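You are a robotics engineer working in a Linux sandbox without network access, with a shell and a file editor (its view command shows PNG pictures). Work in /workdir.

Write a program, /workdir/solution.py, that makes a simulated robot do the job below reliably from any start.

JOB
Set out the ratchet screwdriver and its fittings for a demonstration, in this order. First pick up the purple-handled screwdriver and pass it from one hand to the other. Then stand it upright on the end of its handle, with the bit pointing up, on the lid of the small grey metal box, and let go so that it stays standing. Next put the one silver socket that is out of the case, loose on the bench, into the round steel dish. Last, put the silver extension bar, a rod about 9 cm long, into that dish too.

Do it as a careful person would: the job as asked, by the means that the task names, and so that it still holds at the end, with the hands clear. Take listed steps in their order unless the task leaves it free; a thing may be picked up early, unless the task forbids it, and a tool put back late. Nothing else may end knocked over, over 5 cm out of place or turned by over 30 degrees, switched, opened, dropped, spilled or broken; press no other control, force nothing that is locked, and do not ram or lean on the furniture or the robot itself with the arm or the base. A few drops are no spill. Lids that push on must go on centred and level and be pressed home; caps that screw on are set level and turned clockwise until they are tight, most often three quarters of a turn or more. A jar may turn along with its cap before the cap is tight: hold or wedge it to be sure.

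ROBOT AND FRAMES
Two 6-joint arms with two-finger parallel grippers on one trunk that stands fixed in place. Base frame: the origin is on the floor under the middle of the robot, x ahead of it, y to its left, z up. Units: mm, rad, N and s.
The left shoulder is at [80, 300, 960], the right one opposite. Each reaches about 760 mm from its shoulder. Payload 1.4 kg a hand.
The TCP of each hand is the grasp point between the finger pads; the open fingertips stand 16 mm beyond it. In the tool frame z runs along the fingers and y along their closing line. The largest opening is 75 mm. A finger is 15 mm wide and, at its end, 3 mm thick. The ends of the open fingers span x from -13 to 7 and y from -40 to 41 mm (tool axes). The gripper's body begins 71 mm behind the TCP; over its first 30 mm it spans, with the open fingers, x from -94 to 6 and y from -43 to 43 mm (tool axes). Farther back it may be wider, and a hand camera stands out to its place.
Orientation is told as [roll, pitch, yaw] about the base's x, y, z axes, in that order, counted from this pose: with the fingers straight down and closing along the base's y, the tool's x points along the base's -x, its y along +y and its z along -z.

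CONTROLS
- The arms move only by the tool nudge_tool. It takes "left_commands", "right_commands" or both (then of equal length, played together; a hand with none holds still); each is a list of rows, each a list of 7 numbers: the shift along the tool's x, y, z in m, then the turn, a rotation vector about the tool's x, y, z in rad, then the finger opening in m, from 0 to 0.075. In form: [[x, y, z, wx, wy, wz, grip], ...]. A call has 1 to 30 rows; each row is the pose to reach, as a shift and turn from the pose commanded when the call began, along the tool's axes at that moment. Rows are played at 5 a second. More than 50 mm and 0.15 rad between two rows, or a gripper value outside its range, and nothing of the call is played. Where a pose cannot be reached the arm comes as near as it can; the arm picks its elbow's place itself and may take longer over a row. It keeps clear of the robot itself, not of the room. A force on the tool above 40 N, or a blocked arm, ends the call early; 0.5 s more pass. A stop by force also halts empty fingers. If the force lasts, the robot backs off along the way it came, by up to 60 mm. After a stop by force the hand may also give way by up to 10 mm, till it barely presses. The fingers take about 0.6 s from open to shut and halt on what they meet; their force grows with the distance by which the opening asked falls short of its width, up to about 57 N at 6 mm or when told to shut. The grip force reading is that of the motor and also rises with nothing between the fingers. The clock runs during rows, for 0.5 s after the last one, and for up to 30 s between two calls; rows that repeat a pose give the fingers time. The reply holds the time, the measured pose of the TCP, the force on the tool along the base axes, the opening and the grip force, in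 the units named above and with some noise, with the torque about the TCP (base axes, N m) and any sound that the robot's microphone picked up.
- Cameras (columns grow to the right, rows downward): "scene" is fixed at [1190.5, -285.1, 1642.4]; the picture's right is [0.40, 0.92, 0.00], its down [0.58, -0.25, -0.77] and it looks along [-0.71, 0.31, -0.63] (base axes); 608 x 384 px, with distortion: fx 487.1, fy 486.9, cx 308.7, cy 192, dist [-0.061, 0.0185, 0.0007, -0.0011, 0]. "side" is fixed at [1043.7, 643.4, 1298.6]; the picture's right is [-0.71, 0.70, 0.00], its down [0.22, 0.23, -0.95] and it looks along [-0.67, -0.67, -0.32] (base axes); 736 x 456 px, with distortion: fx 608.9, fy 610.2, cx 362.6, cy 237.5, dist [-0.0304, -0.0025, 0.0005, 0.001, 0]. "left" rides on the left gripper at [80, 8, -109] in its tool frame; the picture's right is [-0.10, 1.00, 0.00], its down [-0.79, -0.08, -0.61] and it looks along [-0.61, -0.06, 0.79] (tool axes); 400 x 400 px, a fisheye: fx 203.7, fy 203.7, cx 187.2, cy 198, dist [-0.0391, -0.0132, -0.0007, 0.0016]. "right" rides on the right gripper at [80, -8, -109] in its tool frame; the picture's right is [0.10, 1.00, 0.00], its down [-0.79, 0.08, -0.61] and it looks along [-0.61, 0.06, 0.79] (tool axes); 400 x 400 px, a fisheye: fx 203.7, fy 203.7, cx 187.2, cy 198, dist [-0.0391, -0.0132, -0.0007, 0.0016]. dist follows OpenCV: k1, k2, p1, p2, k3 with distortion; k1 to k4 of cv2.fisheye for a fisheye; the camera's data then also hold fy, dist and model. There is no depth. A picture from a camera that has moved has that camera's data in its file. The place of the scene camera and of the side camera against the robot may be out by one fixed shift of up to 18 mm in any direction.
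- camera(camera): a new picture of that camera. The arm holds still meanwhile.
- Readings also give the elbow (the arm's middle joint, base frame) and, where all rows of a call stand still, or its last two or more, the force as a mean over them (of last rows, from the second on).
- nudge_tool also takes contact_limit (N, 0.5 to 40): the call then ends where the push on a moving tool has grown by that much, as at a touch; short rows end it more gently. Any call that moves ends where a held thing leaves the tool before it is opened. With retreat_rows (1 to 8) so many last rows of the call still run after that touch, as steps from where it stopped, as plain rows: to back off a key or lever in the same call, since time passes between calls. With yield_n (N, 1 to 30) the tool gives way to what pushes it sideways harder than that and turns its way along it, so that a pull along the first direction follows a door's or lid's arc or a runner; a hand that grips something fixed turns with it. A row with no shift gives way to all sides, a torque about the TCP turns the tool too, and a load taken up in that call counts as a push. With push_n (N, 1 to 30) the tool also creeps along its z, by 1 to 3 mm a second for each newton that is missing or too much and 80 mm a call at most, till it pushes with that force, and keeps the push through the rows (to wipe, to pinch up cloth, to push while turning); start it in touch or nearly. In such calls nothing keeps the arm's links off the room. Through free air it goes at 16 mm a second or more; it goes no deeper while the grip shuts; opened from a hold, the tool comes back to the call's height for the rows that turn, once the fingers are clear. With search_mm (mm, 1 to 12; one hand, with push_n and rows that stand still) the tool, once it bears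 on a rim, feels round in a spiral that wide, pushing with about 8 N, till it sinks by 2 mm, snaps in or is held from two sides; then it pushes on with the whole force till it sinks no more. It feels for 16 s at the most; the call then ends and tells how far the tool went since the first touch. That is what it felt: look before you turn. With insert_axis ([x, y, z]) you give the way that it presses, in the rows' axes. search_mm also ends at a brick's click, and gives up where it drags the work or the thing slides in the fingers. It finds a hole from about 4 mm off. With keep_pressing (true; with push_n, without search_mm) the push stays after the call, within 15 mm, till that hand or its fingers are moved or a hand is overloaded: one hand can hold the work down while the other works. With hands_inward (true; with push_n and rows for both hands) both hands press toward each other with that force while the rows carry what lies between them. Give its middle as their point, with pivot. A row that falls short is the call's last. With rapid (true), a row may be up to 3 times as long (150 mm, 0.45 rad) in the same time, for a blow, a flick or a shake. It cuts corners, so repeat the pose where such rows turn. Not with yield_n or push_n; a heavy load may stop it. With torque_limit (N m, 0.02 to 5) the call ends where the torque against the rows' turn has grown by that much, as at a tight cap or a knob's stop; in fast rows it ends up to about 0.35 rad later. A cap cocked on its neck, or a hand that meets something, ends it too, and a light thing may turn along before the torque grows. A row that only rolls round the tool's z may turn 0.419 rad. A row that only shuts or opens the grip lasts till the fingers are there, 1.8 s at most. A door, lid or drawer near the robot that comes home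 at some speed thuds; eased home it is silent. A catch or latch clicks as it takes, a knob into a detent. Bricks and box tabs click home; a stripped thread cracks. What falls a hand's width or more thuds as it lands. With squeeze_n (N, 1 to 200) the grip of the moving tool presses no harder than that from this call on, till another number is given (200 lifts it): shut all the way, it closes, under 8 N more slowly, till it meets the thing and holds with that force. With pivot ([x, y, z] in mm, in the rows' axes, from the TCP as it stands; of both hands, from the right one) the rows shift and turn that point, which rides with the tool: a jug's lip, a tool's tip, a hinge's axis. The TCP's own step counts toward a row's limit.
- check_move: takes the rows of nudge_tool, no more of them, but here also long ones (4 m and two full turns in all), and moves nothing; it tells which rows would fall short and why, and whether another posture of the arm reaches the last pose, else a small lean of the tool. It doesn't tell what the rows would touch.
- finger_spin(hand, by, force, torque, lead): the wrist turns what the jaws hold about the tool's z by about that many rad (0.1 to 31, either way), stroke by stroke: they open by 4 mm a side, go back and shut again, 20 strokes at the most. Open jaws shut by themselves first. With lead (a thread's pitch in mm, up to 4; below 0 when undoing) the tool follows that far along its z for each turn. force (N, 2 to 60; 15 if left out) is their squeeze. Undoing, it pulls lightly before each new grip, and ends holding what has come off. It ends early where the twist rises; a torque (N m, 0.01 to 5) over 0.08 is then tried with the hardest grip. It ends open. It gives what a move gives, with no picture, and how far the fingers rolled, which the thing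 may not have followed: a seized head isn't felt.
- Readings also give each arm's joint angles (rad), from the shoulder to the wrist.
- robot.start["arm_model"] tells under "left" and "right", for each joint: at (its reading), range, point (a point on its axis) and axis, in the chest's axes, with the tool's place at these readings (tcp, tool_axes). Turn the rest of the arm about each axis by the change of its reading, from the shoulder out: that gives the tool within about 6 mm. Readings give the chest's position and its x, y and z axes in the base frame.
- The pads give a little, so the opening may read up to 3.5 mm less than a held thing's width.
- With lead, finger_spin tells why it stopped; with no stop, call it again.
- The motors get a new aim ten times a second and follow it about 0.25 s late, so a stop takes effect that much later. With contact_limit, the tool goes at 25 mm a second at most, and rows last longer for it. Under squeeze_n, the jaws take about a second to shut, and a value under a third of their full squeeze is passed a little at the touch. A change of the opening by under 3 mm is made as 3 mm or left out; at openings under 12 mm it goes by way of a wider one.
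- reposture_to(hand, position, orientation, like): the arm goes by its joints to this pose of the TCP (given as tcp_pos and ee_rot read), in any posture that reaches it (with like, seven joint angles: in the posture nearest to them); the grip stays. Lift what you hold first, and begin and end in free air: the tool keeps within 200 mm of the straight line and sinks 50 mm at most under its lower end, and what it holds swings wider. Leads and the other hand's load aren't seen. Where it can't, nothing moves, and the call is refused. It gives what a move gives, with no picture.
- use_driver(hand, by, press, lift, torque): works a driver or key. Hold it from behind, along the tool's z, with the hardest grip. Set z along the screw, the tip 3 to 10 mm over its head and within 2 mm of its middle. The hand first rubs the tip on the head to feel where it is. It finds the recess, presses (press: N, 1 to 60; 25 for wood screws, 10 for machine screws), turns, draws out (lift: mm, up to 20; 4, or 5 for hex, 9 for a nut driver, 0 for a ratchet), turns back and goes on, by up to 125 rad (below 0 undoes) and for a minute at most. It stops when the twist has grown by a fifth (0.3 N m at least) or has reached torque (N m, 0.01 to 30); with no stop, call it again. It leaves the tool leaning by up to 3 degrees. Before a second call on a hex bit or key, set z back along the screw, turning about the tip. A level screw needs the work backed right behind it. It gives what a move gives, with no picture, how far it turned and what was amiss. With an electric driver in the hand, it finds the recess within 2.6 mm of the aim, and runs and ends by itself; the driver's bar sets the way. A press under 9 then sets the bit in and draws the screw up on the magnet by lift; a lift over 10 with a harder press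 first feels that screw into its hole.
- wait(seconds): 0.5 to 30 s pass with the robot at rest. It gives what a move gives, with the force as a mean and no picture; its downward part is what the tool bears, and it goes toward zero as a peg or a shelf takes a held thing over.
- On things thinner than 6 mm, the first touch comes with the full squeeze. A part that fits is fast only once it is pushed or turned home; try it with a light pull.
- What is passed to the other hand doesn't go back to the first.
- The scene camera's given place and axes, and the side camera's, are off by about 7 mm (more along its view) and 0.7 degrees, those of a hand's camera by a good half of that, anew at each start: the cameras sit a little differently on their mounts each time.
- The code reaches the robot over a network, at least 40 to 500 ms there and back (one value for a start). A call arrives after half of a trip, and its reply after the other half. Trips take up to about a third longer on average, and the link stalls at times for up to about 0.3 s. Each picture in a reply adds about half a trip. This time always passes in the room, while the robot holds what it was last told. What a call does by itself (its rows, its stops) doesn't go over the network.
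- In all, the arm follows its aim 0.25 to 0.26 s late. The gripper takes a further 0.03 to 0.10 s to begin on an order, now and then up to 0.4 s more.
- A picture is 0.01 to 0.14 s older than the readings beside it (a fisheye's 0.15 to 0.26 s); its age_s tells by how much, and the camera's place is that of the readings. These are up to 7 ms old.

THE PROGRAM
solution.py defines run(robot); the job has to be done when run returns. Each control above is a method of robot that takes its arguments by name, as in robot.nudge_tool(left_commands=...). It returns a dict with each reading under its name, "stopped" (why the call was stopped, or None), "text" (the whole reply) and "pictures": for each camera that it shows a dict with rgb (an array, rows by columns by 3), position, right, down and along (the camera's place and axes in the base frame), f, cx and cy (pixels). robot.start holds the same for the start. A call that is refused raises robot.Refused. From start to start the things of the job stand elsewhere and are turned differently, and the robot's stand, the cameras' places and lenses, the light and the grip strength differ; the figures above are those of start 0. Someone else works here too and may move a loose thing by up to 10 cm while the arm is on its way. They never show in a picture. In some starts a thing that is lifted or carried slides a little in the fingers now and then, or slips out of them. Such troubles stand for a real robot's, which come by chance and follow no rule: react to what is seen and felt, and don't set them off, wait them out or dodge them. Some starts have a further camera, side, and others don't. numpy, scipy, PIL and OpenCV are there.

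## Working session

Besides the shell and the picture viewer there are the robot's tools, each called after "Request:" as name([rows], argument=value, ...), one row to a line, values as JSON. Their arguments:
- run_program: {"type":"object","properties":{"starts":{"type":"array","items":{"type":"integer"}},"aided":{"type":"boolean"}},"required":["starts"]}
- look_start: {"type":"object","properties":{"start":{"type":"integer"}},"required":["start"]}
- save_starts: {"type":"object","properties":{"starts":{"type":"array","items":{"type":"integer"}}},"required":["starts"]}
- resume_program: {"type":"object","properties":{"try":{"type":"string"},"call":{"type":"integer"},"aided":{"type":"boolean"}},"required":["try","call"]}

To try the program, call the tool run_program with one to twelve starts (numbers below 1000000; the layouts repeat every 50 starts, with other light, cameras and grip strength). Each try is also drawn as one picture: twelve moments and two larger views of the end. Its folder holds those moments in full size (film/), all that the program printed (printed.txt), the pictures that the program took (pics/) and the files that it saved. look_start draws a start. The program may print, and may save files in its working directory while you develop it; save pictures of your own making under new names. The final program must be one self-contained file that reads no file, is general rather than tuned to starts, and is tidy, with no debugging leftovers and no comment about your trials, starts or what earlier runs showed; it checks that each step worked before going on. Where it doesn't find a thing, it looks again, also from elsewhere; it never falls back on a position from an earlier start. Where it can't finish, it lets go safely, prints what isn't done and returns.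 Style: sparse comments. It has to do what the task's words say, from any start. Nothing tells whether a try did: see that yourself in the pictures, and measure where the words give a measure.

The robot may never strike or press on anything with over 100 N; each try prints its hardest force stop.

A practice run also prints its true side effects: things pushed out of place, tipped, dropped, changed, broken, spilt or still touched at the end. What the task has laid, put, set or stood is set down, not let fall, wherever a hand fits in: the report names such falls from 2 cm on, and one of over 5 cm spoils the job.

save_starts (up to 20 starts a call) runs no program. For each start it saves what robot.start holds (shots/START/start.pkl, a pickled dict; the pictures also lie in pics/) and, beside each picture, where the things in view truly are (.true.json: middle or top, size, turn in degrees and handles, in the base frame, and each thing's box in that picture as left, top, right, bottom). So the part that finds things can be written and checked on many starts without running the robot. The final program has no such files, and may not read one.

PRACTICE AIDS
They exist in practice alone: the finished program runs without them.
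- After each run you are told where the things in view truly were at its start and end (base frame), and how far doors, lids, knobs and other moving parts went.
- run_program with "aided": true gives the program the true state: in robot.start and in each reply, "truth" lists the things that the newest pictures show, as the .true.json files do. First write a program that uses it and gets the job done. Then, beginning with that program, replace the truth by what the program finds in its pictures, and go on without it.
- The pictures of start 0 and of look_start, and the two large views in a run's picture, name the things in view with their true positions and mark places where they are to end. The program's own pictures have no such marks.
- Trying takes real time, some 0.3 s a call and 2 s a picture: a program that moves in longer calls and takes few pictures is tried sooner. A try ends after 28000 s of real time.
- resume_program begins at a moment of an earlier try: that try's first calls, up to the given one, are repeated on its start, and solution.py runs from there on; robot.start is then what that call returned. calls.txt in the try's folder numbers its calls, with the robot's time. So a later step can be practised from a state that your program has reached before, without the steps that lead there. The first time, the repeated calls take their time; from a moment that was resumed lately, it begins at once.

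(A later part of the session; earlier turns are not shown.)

```bash
cd /workdir; cat src/00_head.py src/10_arm.py src/20_shapes.py
```

```text
"""Pass the screwdriver between the hands, stand it on the box, and put the socket and the bar in the dish."""
import copy

import cv2
import numpy as np
from scipy.spatial.distance import cdist
from scipy.spatial.transform import Rotation

X, Y, Z = np.eye(3)
inv = np.linalg.inv
BENCH, LID, DISH_FLOOR, DISH_RIM = 900.0, 943.0, 913.0, 942.0
HANDS = TAKER, GIVER = 'left', 'right'
OTHER, SIDE = dict(left='right', right='left'), dict(left=1, right=-1)


class Trouble(Exception):
    pass


# ---------------------------------------------------------------- geometry

def turn(vector):
    vector = np.asarray(vector, float)
    return Rotation.from_rotvec(vector.reshape(-1, 3)).as_matrix().reshape(vector.shape + (3,))


def about(axis, angle):
    return turn(np.asarray(angle, float)[..., None] * axis)


def pose(place, axes=np.eye(3)):
    place = np.asarray(place, float)
    T = np.zeros(np.broadcast_shapes(place.shape[:-1], axes.shape[:-2]) + (4, 4))
    T[..., :3, :3], T[..., :3, 3], T[..., 3, 3] = axes, place, 1
    return T


def apply(T, points):
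    return points @ np.swapaxes(T[..., :3, :3], -1, -2) + T[..., None, :3, 3]


def shifted(T, step):
    return pose(T[..., :3, 3] + step, T[..., :3, :3])


def twisted(T, twist):
    return pose(T[..., :3, 3] + twist[..., :3], turn(twist[..., 3:]) @ T[..., :3, :3])


def twist_to(A, B):
    return np.r_[B[:3, 3] - A[:3, 3], Rotation.from_matrix(B[:3, :3] @ A[:3, :3].T).as_rotvec()]


def unit(v):
    return v / np.maximum(np.linalg.norm(v, axis=-1, keepdims=True), 1e-9)


def skew(v):
    return np.cross(np.eye(3), v)


def aligning(a, b):
    axis = np.cross(a, b)
    return turn(unit(axis) * np.arctan2(np.linalg.norm(axis), a @ b))


def squared(axis, toward):
    """Axes with z along axis and x as near to toward as can be."""
    y = unit(np.cross(axis, toward))
    return np.stack([np.cross(y, axis), y, axis], -1)


def grid(*ranges):
    return [g.ravel().astype(float) for g in np.meshgrid(*ranges, indexing='ij')]


def lying(x, y, z, yaw, slope=0.0):
    """Pose of a round thing whose own z runs along the bench."""
    return pose(np.stack(np.broadcast_arrays(x, y, z), -1), about(Z, yaw) @ about(Y, np.pi / 2 - slope))


def doubt(shift, degrees):
    return np.diag(np.r_[shift * np.ones(3), np.radians(degrees) * np.ones(3)] ** 2)

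# ---------------------------------------------------------------- arms

BASES = dict(left=np.array([60, 300, 960.0]), right=np.array([60, -300, 960.0]))
UPPER, FORE, WRIST, STRAIGHT = 264.0, 252.3, 73.8, 0.24
TCP = np.array([44, 0, 166.5])
LOWEST = np.array([-2.0, -1.2, 0.53, -1.47, -1.47, -1.98])
HIGHEST = np.array([2.0, 1.9, 2.6, 1.47, 1.47, 1.98])
# The arm's weight bends its joints: a fixed part, and a part for each mm of lever of the hand's centre of mass.
DROOP, SOFTNESS = np.radians([0, 0.31, 0, 0, 0, 0]), np.radians([0, 0.9, 0.3, 1.6, 9.8, 11.5]) / 1000
HEFT = np.array([-30, 0, -110.0])
WIDE = 75.0


def links(hand, q):
    """Frames of the upper arm, the forearm, the wrist and the tool."""
    yaw, shoulder, elbow, pitch, swing, roll = np.moveaxis(q, -1, 0)
    base = about(Z, yaw)
    upper = pose(BASES[hand] + 20 * base[..., 0], base @ about(Y, shoulder))
    fore = upper @ pose(UPPER * Z, about(Y, elbow - STRAIGHT))
    wrist = fore @ pose(FORE * Z, about(Y, pitch + STRAIGHT))
    return upper, fore, wrist, wrist @ pose(WRIST * Z, about(X, swing) @ about(Z, roll)) @ pose(TCP)


def forward(hand, q):
    return links(hand, q)[3]


def inverse(hand, T):
    """Joint angles for a tool pose; beyond reach the elbow comes out past straight."""
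    x, y, z = np.moveaxis(T[..., :3, 3] - T[..., :3, :3] @ TCP - BASES[hand], -1, 0)
    yaw = np.arctan2(y, x)
    M = about(Z, -yaw) @ T[..., :3, :3]
    dip = np.arctan2(M[..., 0, 2], M[..., 2, 2]) % (2 * np.pi)
    out, up = np.hypot(x, y) - 20 - WRIST * np.sin(dip), z - WRIST * np.cos(dip)
    cos = (out ** 2 + up ** 2 - UPPER ** 2 - FORE ** 2) / (2 * UPPER * FORE)
    bend = np.arccos(np.clip(cos, -1, 1)) - np.maximum(cos - 1, 0)
    shoulder = np.arctan2(out, up) - np.arctan2(FORE * np.sin(bend), UPPER + FORE * np.cos(bend))
    return np.stack([yaw, shoulder, bend + STRAIGHT, dip - shoulder - bend - STRAIGHT,
                     -np.arcsin(np.clip(M[..., 1, 2], -1, 1)), np.arctan2(M[..., 1, 0], M[..., 1, 1])], -1)


def rates(hand, q, point=np.zeros(3)):
    """The twist of a point of the tool for a turn of each joint."""
    T = forward(hand, q + 1e-4 * np.eye(7, 6)) @ pose(point)
    return np.array([twist_to(T[6], nudged) for nudged in T[:6]]) / 1e-4


def bearing(hand, point):
    return np.arctan2(point[1] - BASES[hand][1], point[0] - BASES[hand][0])


def facing(place, yaw, pitch, roll=0.0):
    """Tool pose with the fingers raised by pitch from straight down, toward the bearing yaw."""
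    return pose(place, about(Z, yaw) @ about(Y, np.pi - np.asarray(pitch)) @ about(Z, roll))


def finger_balls(side, opening):
    z = np.array([14.5, 10, 5, -1, -8, -16, -25, -35, -46, -58])
    r = np.interp(-z, [-15, 11, 26, 58], [1.5, 3.5, 6.5, 12])
    back = np.interp(-z, [-16, -9, 24, 40, 58], [-7, -13, -35, -48, -92])
    return np.vstack([np.c_[7 - r + share * (back - 7 + 2 * r), side * (opening / 2 + r), z, r] for share in (0, 0.5, 1)])


def arm_parts(opening):
    """The arm as convex groups of balls (x, y, z, radius), each with the link that carries it."""
    parts = [(3, finger_balls(-1, opening)), (3, finger_balls(1, opening)),
             (3, [(x, y, -76, 14) for x in (-8, -44, -82) for y in (-30, 0, 30)]),
             (3, [(-44, 0, z, 31) for z in (-105, -135, -165)] + [(-80, 0, -100, 16)]),
             (3, [(x, 0, -120, 8) for x in (0, 25, 55)] + [(87, y, -116, 16) for y in (-8, 8)]),
             (2, [(0, 0, 0, 40), (0, 0, 37, 40), (-60, 0, WRIST, 46)]),
             (1, [(-55 * (1 - t), 0, FORE * t, 38) for t in np.linspace(0.2, 0.9, 6)]),
             (0, [(0, 0, UPPER * t, 38) for t in np.linspace(0.1, 0.85, 5)] + [(0, 0, UPPER, 48)])]
    return [(link, np.array(balls, float)) for link, balls in parts]


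# ---------------------------------------------------------------- shapes

BOX = np.array([60, 40, (LID - BENCH) / 2])
# Round things as cylinders along their own z: from, to, radius.
SECTIONS = dict(driver=[(0, 8, 13), (8, 121.5, 17), (121.5, 220, 5)], socket=[(-12.5, 12.5, 9)],
                bar=[(-44.5, 0, 6), (0, 44.5, 4.6)], dish=[(0, DISH_RIM - BENCH, 76)])
HANDLE = [(9, 14.8), (15, 15.7), (25, 16.4), (38, 16.7), (55, 16.2), (70, 14.7), (85, 13.6), (95, 14.4), (103, 16.5)]
FINGER = np.array([(7.7, 22.9, -53.4), (7.4, 18.6, -40.4), (7.2, 12.9, -26.4), (6.9, 7, -11.4), (6.6, 4.9, 1.6),
                   (6.4, 2.7, 15), (6.3, 0.6, 16.5), (3.6, 0, 16.6), (-4.9, 0, 16.2), (-11.4, 0, 9.2),
                   (-19.7, 0, -0.9), (-26.1, 0, -11.1), (-34.2, 0, -24.2), (-44.7, 0, -39.4)])


def skin(name):
    """Points on a thing's surface, in convex groups."""
    if name == 'box':
        return [np.stack(grid((-1, 1), (-1, 1), (0, 2)), 1) * BOX]
    groups = []
    for low, high, radius in SECTIONS[name]:
        angle, height = grid(np.arange(8) * np.pi / 4, np.linspace(low, high, 2 + int((high - low) / 30)))
        groups.append(np.c_[radius * np.cos(angle), radius * np.sin(angle), height])
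    return groups


def distance(name, T, points):
    x, y, z = np.moveaxis((points - T[:3, 3]) @ T[:3, :3], -1, 0)

    def outside(*excess):
        return np.sqrt(sum(np.maximum(e, 0) ** 2 for e in excess)) + np.minimum(np.max(excess, 0), 0)

    if name == 'box':
        return outside(np.abs(x) - BOX[0], np.abs(y) - BOX[1], z - 2 * BOX[2])
    rho = np.hypot(x, y)
    if name == 'dish':
        floor, rim = DISH_FLOOR - BENCH, DISH_RIM - BENCH - 1
        up = np.clip(z, 0, rim)
        return np.minimum(np.hypot(rho - np.interp(up, [floor, rim], [66, 74]), z - up) - 2, outside(rho - 66, z - floor))
    return np.min([outside(rho - r, np.maximum(low - z, z - high)) for low, high, r in SECTIONS[name]], 0)


# An outline is rows of: point, tangent, direction into the thing, colour expected there.
STRIPED, METAL, PURPLE, DARK, ANY = range(5)


def edge_rows(points, tangent, inward, colour):
    return np.hstack(np.broadcast_arrays(points, tangent, inward) + (np.full((len(points), 1), colour),))


def flanks(eye, profile, colour, step):
    """Both sides of the silhouette of a turned part, given as (height, radius) pairs."""
    heights, radii = np.array(profile, float).T
    s = np.arange(heights[0], heights[-1] + 0.01, step)
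    r = np.interp(s, heights, radii)
    slope = np.gradient(r, s)
    cos = (r + slope * (eye[2] - s)) / np.hypot(*eye[:2])
    s, r, slope, cos = (v[np.abs(cos) < 0.9] for v in (s, r, slope, cos))
    rows = []
    for side in (-1, 1):
        angle = np.arctan2(eye[1], eye[0]) + side * np.arccos(cos)
        out = np.c_[np.cos(angle), np.sin(angle), 0 * s]
        rows.append(edge_rows(out * r[:, None] + s[:, None] * Z, out * slope[:, None] + Z, -out, colour))
    return np.vstack(rows)


def ring(eye, height, radius, colour, count, arc=np.pi, far=False, inward=None):
    angle = np.arctan2(eye[1], eye[0]) + np.pi * far + arc * np.linspace(-1, 1, count, endpoint=arc < np.pi)
    out = np.c_[np.cos(angle), np.sin(angle), 0 * angle]
    return edge_rows(out * radius + height * Z, np.cross(Z, out), -out if inward is None else inward, colour)


def rod_end(eye, height, radius, count):
    side = np.sign(height)
    return ring(eye, height, radius, METAL, count, 1.1, side * (eye[2] - height) > 0, -side * Z)


def driver_outline(eye):
    rows = np.vstack([
        flanks(eye, HANDLE, STRIPED, 3), flanks(eye, [(111, 17), (119, 17)], ANY, 4),
        flanks(eye, [(130, 3.7), (178, 3.7)], ANY, 4), flanks(eye, [(184, 5), (205, 5)], ANY, 3),
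        ring(eye, 7.5, 14.5, PURPLE, 13, 1.0, inward=Z), ring(eye, 107.3, 16.8, PURPLE, 13, 1.0, inward=-Z)])
    for height, radius in (*HANDLE, (107, 16.5), (121, 17)):
        way = (height - rows[:, 2:3]) / (eye[2] - rows[:, 2:3])
        crossing = np.linalg.norm(rows[:, :2] + way * (eye[:2] - rows[:, :2]), axis=1)
        rows = rows[(way[:, 0] < 0.01) | (way[:, 0] > 1) | (crossing > radius - 0.3)]
    return rows


def socket_outline(eye):
    rows = [flanks(eye, [(-10, 8.8), (10, 8.8)], METAL, 2), rod_end(eye, -11.8, 8.8, 11), rod_end(eye, 11.8, 8.8, 11)]
    if abs(unit(eye)[2]) > 0.35:
        rows.append(ring(eye, 12.5 * np.sign(eye[2]), 6.9, ANY, 14))
    return np.vstack(rows)


def bar_outline(eye):
    return np.vstack([flanks(eye, [(-40, 5.6), (-4, 5.6)], METAL, 3), flanks(eye, [(3, 4.2), (39, 4.0)], METAL, 3),
                      rod_end(eye, -42.6, 5.6, 8), rod_end(eye, 42.6, 4.0, 8)])


def dish_outline(eye):
    return np.vstack([ring(eye, 41.8, 74.3, METAL, 64), ring(eye, 14.5, 62.3, ANY, 14, 0.9, True)])


def box_outline(eye):
    middle, rows = BOX[2] * Z, []
    for along, u, v in ((0, 1, 2), (1, 0, 2), (2, 0, 1)):
        for su, sv in ((-1, -1), (-1, 1), (1, -1), (1, 1)):
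            faces = sum(s * (eye - middle)[k] > BOX[k] for k, s in ((u, su), (v, sv)))
            if faces == 1 or (faces == 2 and along < 2):
                out = su * np.eye(3)[u] + sv * np.eye(3)[v]
                run = np.arange(7 - BOX[along], BOX[along] - 6, 5)[:, None] * np.eye(3)[along]
                corner = middle + out * (BOX - (0.6 if along == 2 else 0))
                rows.append(edge_rows(corner + run, np.eye(3)[along], -out, METAL if faces == 1 else ANY))
    return np.vstack(rows)


def fingers_outline(eye):
    rows = []
    for side in (-1, 1):
        corners = (FINGER + WIDE / 2 * Y) * [1, side, 1]
        for a, b in zip(corners, corners[1:]):
            points = a + np.array([[1], [3], [5]]) / 6 * (b - a)
            rows.append(edge_rows(points, unit(b - a), [0, side * 42, -15] - (a + b) / 2, DARK))
    return np.vstack(rows)


OUTLINES = dict(box=box_outline, dish=dish_outline, driver=driver_outline, bar=bar_outline, socket=socket_outline)
```

```bash
cd /workdir; cat src/30_view.py src/40_world.py
```

```text
# ---------------------------------------------------------------- pictures

AREA = np.array([[280, -700], [920, 500]])
# Seen from above: height, half length, half width, corner radius, gap to the plain bench around it.
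MARKS = dict(box=(LID, 60, 40, 4, 4), dish=(DISH_RIM, 75, 75, 75, 4), socket=(BENCH + 20, 9, 9, 9, 9),
             bar=(BENCH + 6, 44, 5, 2, 7), driver=(BENCH + 16, 50, 14, 6, 10))


def resting(name, x, y, yaw):
    """The ways in which a thing seen at this spot can rest on the bench."""
    if name == 'driver':
        return [lying(x - 57 * np.cos(yaw), y - 57 * np.sin(yaw), BENCH + 14.5, yaw, 0.03)]
    if name == 'bar':
        return [lying(x, y, BENCH + 5.8, a, -0.03) for a in (yaw, yaw + np.pi)]
    if name == 'socket':
        return [pose([x, y, BENCH + 12.5])] + [lying(x, y, BENCH + 9, a) for a in np.arange(4) * np.pi / 4]
    return [pose([x, y, BENCH], about(Z, yaw))]


def sample(image, uv):
    flat = uv.reshape(-1, uv.shape[-2], 2).astype(np.float32)
    values = cv2.remap(image, flat, None, cv2.INTER_LINEAR, borderMode=cv2.BORDER_REPLICATE)
    return values.reshape(uv.shape[:-1] + image.shape[2:])


def blur(jacobian):
    """By what factor an edge is less certain for being so close that a shape's own error shows."""
    return np.hypot(0.95, 0.5 * np.linalg.norm(jacobian[:, :3], axis=1))


class View:
    def __init__(self, name, picture):
        self.name, self.lens = name, picture
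        axes = np.array([picture['right'], picture['down'], picture['along']]).T
        self.stated = pose(picture['position'], Rotation.from_matrix(axes).as_matrix())
        self.camera = self.stated
        self.rgb = cv2.GaussianBlur(picture['rgb'].astype(np.float32), (0, 0), 0.6)
        r, g, b = np.log(self.rgb + 8).transpose(2, 0, 1)
        v, u = np.indices(g.shape)
        self.field = (np.hypot(u - picture['cx'], v - picture['cy']) < 207) | (picture['model'] != 'fisheye')
        self.cover([])
        warm = r - b
        wood = (warm > 0.25) & (r > g) & (g > b) & (g > np.log(60)) & (self.rgb[..., 0] < 250)
        self.usable = wood.mean() > 0.04 or name in HANDS
        tan, tint, light = (np.median(c[wood]) if wood.any() else 0.0 for c in (warm, g - (r + b) / 2, g))
        metal = np.clip((tan - warm - 0.04) / 0.3, 0, 1)
        purple = np.clip((np.minimum(r, b + 0.1) - g + tint - 0.1) / 0.25, 0, 1)
        striped = cv2.dilate(purple, cv2.getStructuringElement(cv2.MORPH_ELLIPSE, (7, 7)))
        self.colours = np.dstack([striped, metal * (1 - purple), purple, light - g]).astype(np.float32)

    @property
    def eye(self):
        return self.camera[:3, 3]

    def project(self, points):
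        x, y, z = np.moveaxis((points - self.eye) @ self.camera[:3, :3], -1, 0)
        k = self.lens['dist']
        if self.lens['model'] == 'fisheye':
            r = np.maximum(np.hypot(x, y), 1e-9)
            t = np.minimum(np.arctan2(r, z), 1.5)
            scale = t * np.polyval([k[3], k[2], k[1], k[0], 1], t * t) / r
            u, v = x * scale, y * scale
        else:
            x, y = (np.clip(c / np.maximum(z, 1), -1.5, 1.5) for c in (x, y))
            r2 = x * x + y * y
            scale = np.polyval([k[4], k[1], k[0], 1], r2)
            u = x * scale + 2 * k[2] * x * y + k[3] * (r2 + 2 * x * x)
            v = y * scale + 2 * k[3] * x * y + k[2] * (r2 + 2 * y * y)
        return np.stack([self.lens['cx'] + self.lens['f'] * u, self.lens['cy'] + self.lens['fy'] * v], -1)

    def cover(self, groups):
        """Leave out of account what lies behind these convex groups of balls."""
        self.free = self.field.astype(np.float32)
        angle = np.arange(8) * np.pi / 4
        for centres, radii in groups:
            ahead = unit(centres - self.eye) @ self.camera[:3, 2] > 0.25
            rims = np.c_[np.cos(angle), np.sin(angle)] @ self.camera[:3, :2].T * radii[ahead, None, None]
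            if ahead.any():
                uv = self.project(centres[ahead, None] + rims).reshape(-1, 2)
                cv2.fillConvexPoly(self.free, cv2.convexHull(np.rint(uv).astype(np.int32)), 0)

    def shows(self, uv):
        inside = np.all((uv > 2) & (uv < np.array(self.free.shape[::-1]) - 3), -1)
        return inside & (sample(self.free, uv) > 0.9)

    def hues(self, x, y, z):
        """How metal, purple and dark these places are, and whether they are seen."""
        uv = self.project(np.stack(np.broadcast_arrays(x, y, z), -1))
        seen = self.shows(uv).astype(np.float32)
        return *np.moveaxis(sample(self.colours, uv)[..., METAL:], -1, 0) * seen, seen

    def brink(self):
        """Where the bench's near edge runs."""
        x, y = np.meshgrid(np.arange(AREA[0, 0], 390, 3.0), np.arange(*AREA[:, 1], 8.0), indexing='ij')
        metal, purple, dark, seen = self.hues(x, y, BENCH)
        plain = (seen * (metal + purple < 0.3) * (dark < 0.6)).sum(1)
        return x[(seen.sum(1) > 10) & (plain < 0.4 * seen.sum(1)), 0].max(initial=AREA[0, 0])

    def shaft(self, x, y):
        """How plainly a shaft leads away from a handle at this spot, and its bearing."""
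        yaw, run = np.arange(120)[:, None] * np.pi / 60, np.arange(85, 155, 7)
        left, middle, right = (self.hues(x + run * np.cos(yaw) - side * np.sin(yaw),
                                         y + run * np.sin(yaw) + side * np.cos(yaw), BENCH + 19) for side in (-25, 0, 25))
        line = (middle[0] - np.maximum(*(metal + purple + 1 - seen for metal, purple, _, seen in (left, right)))).mean(1)
        return line.max(), yaw[line.argmax(), 0]

    def scan(self, name, area, brink):
        """Likely resting poses of a thing, from its colour against the plain bench around it."""
        height, length, width, corner, gap = MARKS[name]
        cell = 4 if length > 55 else 2
        x, y = np.meshgrid(*(np.arange(low, high, cell, float) for low, high in area.T), indexing='ij')
        metal, purple, dark, seen = self.hues(x, y, height)
        seen *= x + (x - self.eye[0]) * (height - BENCH) / max(self.eye[2] - height, 1) > brink + 4
        span = int((np.hypot(length, width) + gap + 14) / cell)
        u, v = np.mgrid[-span:span + 1, -span:span + 1] * cell

        def mean(value, zone):
            return cv2.filter2D(value, -1, zone / zone.sum(), borderType=cv2.BORDER_CONSTANT)

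        yaws, scores = np.arange(18 if length != width else 1) * np.pi / 18, []
        for yaw in yaws:
            a, b = np.abs(u * np.cos(yaw) + v * np.sin(yaw)), np.abs(v * np.cos(yaw) - u * np.sin(yaw))
            out = np.hypot(np.maximum(a - length + corner, 0), np.maximum(b - width + corner, 0)) - corner
            around = (out > gap) & (out < gap + 14)
            share = mean(seen, around) + 0.01
            clutter = (mean((metal + purple) * seen, around) + 0.03) / share
            own = purple if name == 'driver' else metal * (seen if length < 45 else 0.4 + 0.6 * seen)
            scores.append(mean(own, out < 0) - clutter * (1 if length > 45 else 2))
        best, turned = np.max(scores, 0), yaws[np.argmax(scores, 0)]
        if name == 'socket':
            best = np.minimum(best, 3 * (cv2.dilate(dark, np.uint8(out < 0)) - mean(dark * seen, around) / share))
        reach = np.hypot(x - BASES['left'][0], np.abs(y) - BASES['left'][1])
        grazed = self.eye[2] - BENCH < 0.25 * np.hypot(x - self.eye[0], y - self.eye[1])
        best[(x < brink + 5) | (reach > 740 + 100 * (name == 'dish')) | grazed] = 0
        found = []
        for _ in range(4):
            at = np.unravel_index(best.argmax(), best.shape)
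            mark, yaw = best[at], turned[at]
            if name == 'driver':
                line, yaw = self.shaft(x[at], y[at])
                mark = min(mark, line)
            if mark > 0.2:
                found += [(mark, T) for T in resting(name, x[at], y[at], yaw)]
            best[np.hypot(x - x[at], y - y[at]) < length + 10] = 0
        return found

    def detail(self, dish):
        """The fine pattern of light and dark seen through the dish's opening."""
        x, y = np.mgrid[-66:67:2, -66:67:2]
        dark = sample(self.colours, self.project(np.dstack([x, y, 0 * x + DISH_RIM - BENCH]) + dish[:3, 3]))[..., DARK]
        return (cv2.GaussianBlur(dark, (0, 0), 0.8) - cv2.GaussianBlur(dark, (0, 0), 3)) * (np.hypot(x, y) < 66)

    def edges(self, uv, normal, colour, reach):
        """Place and weight of the edges that cross each normal, which points out of the thing."""
        steps = np.arange(-reach - 2.5, reach + 2.6, 0.5)
        line = uv[:, None] + steps[:, None] * normal[:, None]
        side = normal[:, None, ::-1] * [1, -1]
        rgb = sum(sample(self.rgb, line + k * side) for k in (-1, 0, 1)) / 3
        change = rgb[:, 2:] - rgb[:, :-2]
        mean = change.mean(-1)
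        size = np.sqrt(mean ** 2 + 3 * ((change - mean[..., None]) ** 2).sum(-1))
        before, here, after = size[:, 3:-5], size[:, 4:-4], size[:, 5:-3]
        peak = (here > before) & (here >= after)
        place = steps[5:-5] + 0.25 * (before - after) / np.minimum(before - 2 * here + after, -1e-6) * peak
        contrast = (here / (0.03 * rgb[:, 5:-5].mean(-1) + 1.5)) ** 2
        across = np.where(colour == STRIPED, 5, 2)[:, None, None]
        inner, outer = (sample(self.colours, line[:, 5:-5] + k * normal[:, None]) for k in (-2, across))
        step = (inner - outer)[np.arange(len(uv)), :, colour % ANY]
        faint, strong = np.clip(0.5 + 1.5 * step, 0.15, 1), np.clip(0.1 + 2 * step, 0.05, 1)
        match = np.choose(colour[:, None], [strong, faint, strong, strong, 0.7])
        return place, peak * match * contrast / (1 + contrast)

    def silhouette(self, outline, T):
        """The outline's points, their outward normals in the picture, and the colours expected inside."""
        rows = outline(apply(inv(T), self.eye[None])[0])
        points, tangent, inward = apply(T, rows[:, :3]), rows[:, 3:6] @ T[:3, :3].T, rows[:, 6:9] @ T[:3, :3].T
        uv = self.project(points)
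        normal = unit(self.project(points + 0.1 * tangent) - uv)[:, ::-1] * [1, -1]
        normal *= np.where(((self.project(points + 0.1 * inward) - uv) * normal).sum(1) > 0, -1, 1)[:, None]
        return points, normal, rows[:, 9].astype(int)

    def contrast(self, name, T, moves, width):
        """How much more of a thing's colour lies inside its outline than outside, after each of these moves."""
        points, normal, colour = self.silhouette(OUTLINES[name], T)
        uv, normal = self.project(apply(moves, points[colour != ANY])), normal[colour != ANY]
        hue = cv2.GaussianBlur(self.colours[..., PURPLE if name == 'driver' else METAL] * self.free, (0, 0), width / 2)
        inner, outer = uv - 0.7 * width * normal, uv + 1.3 * width * normal
        return ((sample(hue, inner) - sample(hue, outer)) * self.shows(outer)).sum(1) / max(len(normal), 1)

    def trace(self, outline, T):
        """Visible outline points with their normals, and how far a twist of T moves them along those."""
        points, normal, colour = self.silhouette(outline, T)
        uv = self.project(points)
        slide = np.stack([((self.project(points + 0.1 * axis) - uv) * normal).sum(1) * 10 for axis in np.eye(3)], 1)
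        seen = self.shows(uv)
        jacobian = np.hstack([slide, np.cross(points - T[:3, 3], slide)])
        return uv[seen], normal[seen], colour[seen], jacobian[seen], seen.mean()

    def fit(self, outline, prior, spread, start, limit):
        """Fit an outline to the picture's edges: its pose, the information gained, the share that matches."""
        rng = np.random.default_rng(0)
        firmness, T = inv(spread), start
        jacobian = self.trace(outline, T)[3]
        first = np.clip(2.5 * np.sqrt((jacobian @ spread * jacobian).sum(1).max(initial=0)), 4, limit)
        last = np.rint(2 * blur(jacobian).max(initial=1))
        for reach in [r for r in np.rint(first / [1, 2, 4, 8]) if r > last] + [last]:
            uv, normal, colour, jacobian, share = self.trace(outline, T)
            if share < 0.35:
                return T, np.zeros((6, 6)), 0.0
            place, weight = self.edges(uv, normal, colour, reach)
            away, gain, twist = twist_to(prior, T), 25 / len(uv), np.zeros(6)
            slack = blur(jacobian)[:, None]
            if reach > last:
                offsets = np.arange(-reach - 1, reach + 1.1, 0.5)
                table = (weight[:, None] * np.exp(-(place[:, None] - offsets[:, None]) ** 2 / 1.5 / slack[..., None] ** 2)).max(-1)
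                table[:, [0, -1]] = 0
                scatter = inv(firmness + jacobian.T @ jacobian / len(uv) * 12 / reach ** 2)
                for count in (2000, 600, 400, 300, 300):
                    tries = twist + rng.multivariate_normal(np.zeros(6), scatter, count) * rng.uniform(0.2, 1.4, (count, 1))
                    cell = np.clip(np.rint((tries @ jacobian.T - offsets[0]) * 2), 0, len(offsets) - 1).astype(int)
                    score = 3 * gain * table[np.arange(len(uv)), cell].sum(1)
                    score -= 0.5 * ((tries + away) @ firmness * (tries + away)).sum(1)
                    best = tries[np.argsort(-score)[:20]]
                    twist, scatter = best[0], 0.8 * np.cov(best.T) + 0.15 * scatter
            for width in (1.0, 0.8, 0.7, 0.7):
                moved = jacobian @ twist
                near = weight * np.exp(-0.5 * ((place - moved[:, None]) / (width * slack)) ** 2)
                chosen = np.arange(len(uv)), near.argmax(1)
                weighted = jacobian * near[chosen][:, None] * gain / (0.4 * slack) ** 2
                information = weighted.T @ jacobian
                twist = np.linalg.solve(information + firmness, weighted.T @ place[chosen] - firmness @ away)
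            T = twisted(T, twist)
        return T, information, float(near[chosen].mean())



# ---------------------------------------------------------------- what is known

PLAY, DRIFT = np.radians([0.15, 0.15])
DOUBTS = {'scene eye': doubt([11, 11, 14], 0.6), 'side eye': doubt([11, 11, 14], 0.6)}
ZEROING = {}
for _hand in HANDS:
    DOUBTS[_hand] = np.diag(np.radians([0.4, 0.3, 0.3, 2.8, 1.5, 2.1]) ** 2)
    DOUBTS[_hand + ' play'] = PLAY ** 2 * np.eye(6)
    DOUBTS[_hand + ' base'] = doubt([2, 2, 1.5], 0.2)
    DOUBTS[_hand + ' eye'] = doubt([2.5, 2.5, 4.8], 0.35)
    # The joints' errors are known to shift the tool little at the arm's home pose.
    ZEROING[_hand] = rates(_hand, inverse(_hand, facing([300, 300 * SIDE[_hand], 885], 0, 0))) * np.repeat([-0.91, 0], 3)
LEAN = np.array([-1.7, 0.5, 1.4, 0, -0.01, 0])
COMPASS = np.vstack([Z, about(Z, np.arange(72) * np.pi / 36) @ X])
SLOT = {name: slice(6 * i, 6 * i + 6) for i, name in enumerate([*DOUBTS, *OUTLINES])}
SLANT = dict(driver=2.5, socket=4, bar=3, dish=0.6, box=0.6, fingers=0.5)
MATCH = dict(driver=0.4, socket=0.42, bar=0.42, dish=0.5, box=0.48)


class World:
    """Kalman filter over the errors of the joints and cameras and the poses of the things."""

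    def __init__(self):
        self.state = np.zeros(6 * len(SLOT))
        self.spread = np.zeros((len(self.state),) * 2)
        for name, block in DOUBTS.items():
            self.spread[SLOT[name], SLOT[name]] = block
        self.joints, self.sag, self.opening = {}, {}, {}
        self.things, self.holder, self.merit, self.brinks = {}, {}, {}, {}
        self.blanks = {name: [] for name in OUTLINES}  # places where a thing seemed to be and was not
        self.loose = set()  # things that have been in a hand, and so may be anywhere

    def read(self, reply):
        for hand in HANDS:
            axes = Rotation.from_euler('xyz', reply[hand + '_ee_rot']).as_matrix() * [-1, 1, -1]
            q = inverse(hand, pose(reply[hand + '_tcp_pos'], axes))
            moved = np.abs(q - self.joints.get(hand, q))
            play, keep = SLOT[hand + ' play'], np.ones(len(self.state))
            keep[play] = np.exp(-moved / 0.05)
            self.state *= keep
            self.spread *= np.outer(keep, keep)
            self.spread[play, play] += np.diag(1 - keep[play] ** 2) * PLAY ** 2
            self.spread[SLOT[hand], SLOT[hand]] += np.diag(moved) * DRIFT ** 2
            self.joints[hand], self.opening[hand] = q, reply[hand + '_grip_width']
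            self.sag[hand] = DROOP - SOFTNESS * rates(hand, q, HEFT)[:, 2]

    def errors(self, hand, state=None):
        """How an arm's base is displaced, and how far its joints stand from their readings."""
        state = self.state if state is None else state
        fixed, base = state[..., SLOT[hand]], pose(BASES[hand])
        footing = twisted(base, LEAN + state[..., SLOT[hand + ' base']] + fixed @ ZEROING[hand]) @ inv(base)
        return footing, fixed + state[..., SLOT[hand + ' play']] + self.sag[hand]

    def frames(self, hand, q, state=None):
        footing, offset = self.errors(hand, state)
        return [footing @ T for T in links(hand, q + offset)]

    def solve(self, hand, tool):
        """The joint readings at which the tool truly has this pose."""
        footing, offset = self.errors(hand)
        return inverse(hand, inv(footing) @ tool) - offset

    def tool(self, hand, state=None):
        return self.frames(hand, self.joints[hand], state)[3]

    def balls(self, hand, q=None, opening=None):
        frames = self.frames(hand, self.joints[hand] if q is None else q)
        return [(apply(frames[link], balls[:, :3]), balls[:, 3])
                for link, balls in arm_parts(self.opening[hand] if opening is None else opening)]

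    def camera(self, view, state):
        T, error = view.stated, state[..., SLOT[view.name + ' eye']]
        if view.name in HANDS:
            T = self.tool(view.name, state) @ inv(forward(view.name, self.joints[view.name])) @ T
        return T @ pose(error[..., :3], turn(error[..., 3:]))

    def thing(self, name, state=None):
        T = twisted(self.things[name], (self.state if state is None else state)[..., SLOT[name]])
        return self.tool(self.holder[name], state) @ T if name in self.holder else T

    def held_by(self, hand):
        return next((name for name, holder in self.holder.items() if holder == hand), None)

    def in_hand(self, name):
        return twisted(self.things[name], self.state[SLOT[name]])

    def forget(self, name):
        for record in (self.things, self.holder, self.merit):
            record.pop(name, None)
        self.state[SLOT[name]] = self.spread[SLOT[name]] = self.spread[:, SLOT[name]] = 0

    def put(self, name, T, spread):
        self.forget(name)
        self.things[name], self.spread[SLOT[name], SLOT[name]] = T, spread

    def grip(self, name, hand):
        """The pads centre the thing's axis between them."""
        T = inv(self.tool(hand)) @ self.thing(name)
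        along, flat = T[:3, 3] @ T[:3, 2], unit(T[:3, 2] * [1, 0, 1])
        place = (T[:3, 3] - along * T[:3, 2]) * [1, 0, 1] + along * flat
        self.put(name, pose(place, aligning(T[:3, 2], flat) @ T[:3, :3]), doubt(0.5, 1.0))
        self.holder[name] = hand
        self.loose.add(name)
        self.loosen(name, 3, 4)

    def loosen(self, name, shift, degrees):
        """Allow for a slide between the pads."""
        lever = np.eye(6)
        lever[:3, 3:] = -skew(self.in_hand(name)[:3, 3])
        self.spread[SLOT[name], SLOT[name]] += lever @ doubt([shift, 0, shift], [0, degrees, 0]) @ lever.T

    def expect(self, view, name, where):
        """The pose at which something should appear, its change with the state, and its spread."""
        states = self.state + np.vstack([0 * self.state, 1e-4 * np.eye(len(self.state))])
        cameras = self.camera(view, states)
        view.camera = cameras[0]
        T = cameras[0] @ inv(cameras) @ where(states)
        turns = Rotation.from_matrix(T[1:, :3, :3] @ T[0, :3, :3].T).as_rotvec()
        change = np.c_[T[1:, :3, 3] - T[0, :3, 3], turns].T / 1e-4
        return T[0], change, change @ self.spread @ change.T + fit_noise(view, name, T[0])

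    def measure(self, view, name, where, start=None, limit=12):
        prior, change, spread = self.expect(view, name, where)
        T, information, match = view.fit(OUTLINES.get(name, fingers_outline), prior, spread,
                                         prior if start is None else start, limit)
        gain = self.spread @ change.T @ inv(spread)
        self.state += gain @ twist_to(prior, T)
        self.spread -= gain @ (spread - inv(inv(spread) + information)) @ gain.T
        return match

    def calibrate(self, view):
        trial = copy.deepcopy(self)
        view.cover([])
        if trial.measure(view, 'fingers', lambda state: trial.tool(view.name, state)) > 0.5:
            vars(self).update(vars(trial))

    def screen(self, view, name=None, T=None):
        """Mask the arms and the other things: those that may hide the thing at T, or for a search all of them."""
        view.camera = self.camera(view, self.state)
        groups = [(centres, radii + (1.5 if hand == view.name else 18 if T is None else 4)) for hand in HANDS
                  for centres, radii in self.balls(hand)]
        things = [(apply(self.thing(other), points), np.full(len(points), 5.0))
                  for other in self.things if other != name for points in skin(other)]
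        if T is None:
            return view.cover(groups + things)
        own = apply(T, np.vstack(skin(name)))
        depth = np.linalg.norm(own - view.eye, axis=1).mean()
        sight = (np.vstack([own, view.eye]) @ COMPASS.T).min(0) + 4
        view.cover([group for group in groups if np.linalg.norm(group[0] - view.eye, axis=1).min() < depth]
                   + [group for group in things if ((group[0] @ COMPASS.T).max(0) > sight).all()])

    def propped(self, name, T):
        """Whether a thing that has fallen here may have come to rest on the box."""
        return (name in self.loose and 'box' in self.things and T[2, 3] < LID
                and distance('box', self.thing('box'), apply(T, np.vstack(skin(name)))).min() < 15)

    def attempt(self, view, name, start=None):
        """A copy of the world with the thing fitted, where it is expected or from another start."""
        trial = copy.deepcopy(self)

        def where(state):
            return trial.thing(name, state)

        if start is not None:
            if name in self.things:
                prior, _, spread = self.expect(view, name, where)
                start = pose(start[:3, 3], nearest_axes(name, start, prior))
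                away = twist_to(prior, start)
            if name not in self.things or away @ inv(spread + doubt(3, 3)) @ away > 16:
                spread = doubt([30, 30, 25], [14, 14, 20]) if self.propped(name, start) else doubt([30, 30, 0.6], [0.4, 0.4, 20])
                trial.put(name, start, spread)
        self.screen(view, name, trial.thing(name) if start is None else start)
        return trial.measure(view, name, where, start, 24 if start is None else 9), trial

    def locate(self, view, name, search):
        """Refine the thing's pose from a picture, or find it anew on the bench; tell how well it matched."""
        match, best = self.attempt(view, name) if name in self.things else (0.0, None)
        if name in self.holder:
            slid = copy.deepcopy(self)
            slid.loosen(name, 9, 12)
            rival, trial = slid.attempt(view, name)
            if rival > max(match + 0.05, MATCH[name] + 0.08):
                match, best = rival, trial
        elif search:
            match, best = self.search(view, name, match) or (match, best)
        if match <= MATCH[name]:
            return 0.0
        vars(self).update(vars(best))
        return match

    def search(self, view, name, match):
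        """The best fit anywhere on the bench, if it beats what speaks for the thing's known place."""
        view.camera = self.camera(view, self.state)
        area, starts, found, leader = AREA, [], None, MATCH[name] + 0.2
        spot = self.thing(name)[:2, 3] if name in self.things else np.zeros(2)
        known = self.merit.get(name, 0) + 0.05
        if match > MATCH[name]:
            area, leader = np.clip(spot + [[-170], [170]], *AREA), match + 0.4
        elif name in self.things and view.trace(OUTLINES[name], self.thing(name))[4] < 0.7:
            leader = max(leader, known)
        elif name == 'socket' and name in self.things:
            starts = [(0.25, T) for T in resting(name, *spot, 0)]
        elif name == 'driver' and name in self.loose and 'box' in self.things:
            starts = [(0.25, pose(lid_point(self, place))) for place in SPOTS]
        self.screen(view, name)
        brink = max([view.brink(), *(x for camera, x in self.brinks.items() if camera != view.name)])
        for mark, start in view.scan(name, area, brink) + starts:
            rival, trial = self.attempt(view, name, start)
            merit = rival + 0.4 * mark - 0.08 * (name == 'socket' and start[2, 2] < 0.5)
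            merit -= 0.3 * (1 - view.trace(OUTLINES[name], start)[4])
            merit -= 0.2 * any(np.linalg.norm(start[:2, 3] - blank) < 30 for blank in self.blanks[name])
            if rival > MATCH[name] and merit > max(leader, known * (np.linalg.norm(start[:2, 3] - spot) > 170)):
                leader, found = merit, (rival, trial)
                trial.merit[name] = merit
        return found

    def register(self, view):
        """Guess afresh how a hand is turned: so that the things' colours fall inside their outlines in its picture."""
        hand, slot, rng = view.name, SLOT[view.name], np.random.default_rng(0)
        self.state[slot] = self.spread[slot] = self.spread[:, slot] = 0
        view.camera = self.camera(view, self.state)
        view.cover(self.balls(hand))
        prior = DOUBTS[hand]
        best, scatter = np.zeros((1, 6)), 2 * prior
        for count, width in ((5000, 4), (1500, 3), (800, 2), (800, 2)):
            states = np.tile(self.state, (count, 1))
            states[:, slot] = rng.multivariate_normal(best[0], scatter, count)
            moves = view.camera @ inv(self.camera(view, states))
            score = sum(view.contrast(name, self.thing(name), moves, width) for name in self.things)
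            score -= 0.006 * (states[:, slot] ** 2 / np.diag(prior)).sum(1)
            best = states[np.argsort(-score)[:25], slot]
            scatter = np.cov(best.T) + 0.1 * scatter
        axes = rates(hand, self.joints[hand])[:, 3:].T
        gain = prior @ axes.T @ inv(axes @ prior @ axes.T + np.radians(1) ** 2 * np.eye(3)) @ axes
        self.state[slot], self.spread[slot, slot] = gain @ best[0], prior - gain @ prior


def fit_noise(view, name, T):
    """What a fit may be out by, however sharp the edges: most of all in depth and in slant."""
    arm = T[:3, 2] * (65 if name == 'driver' else 0)
    sight = T[:3, 3] + arm - view.eye
    along = np.outer(unit(sight), unit(sight))
    noise, lever = doubt(0.4, 0.2), np.eye(6)
    noise[:3, :3] += sight @ sight * (0.012 ** 2 * along + (0.6 / view.lens['f']) ** 2 * (np.eye(3) - along))
    noise[3:, 3:] += np.radians(SLANT[name]) ** 2 * (np.eye(3) - along)
    lever[:3, 3:] = skew(arm)
    return lever @ noise @ lever.T


def nearest_axes(name, T, reference):
    """Of the axes that show the thing as T does, those nearest to the reference's."""
    if name == 'box':
        return T[:3, :3] @ about(Z, np.pi * (T[:3, 0] @ reference[:3, 0] < 0))
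    axis = T[:3, 2] * (-1 if name == 'socket' and T[:3, 2] @ reference[:3, 2] < 0 else 1)
    return aligning(reference[:3, 2], axis) @ reference[:3, :3]
```

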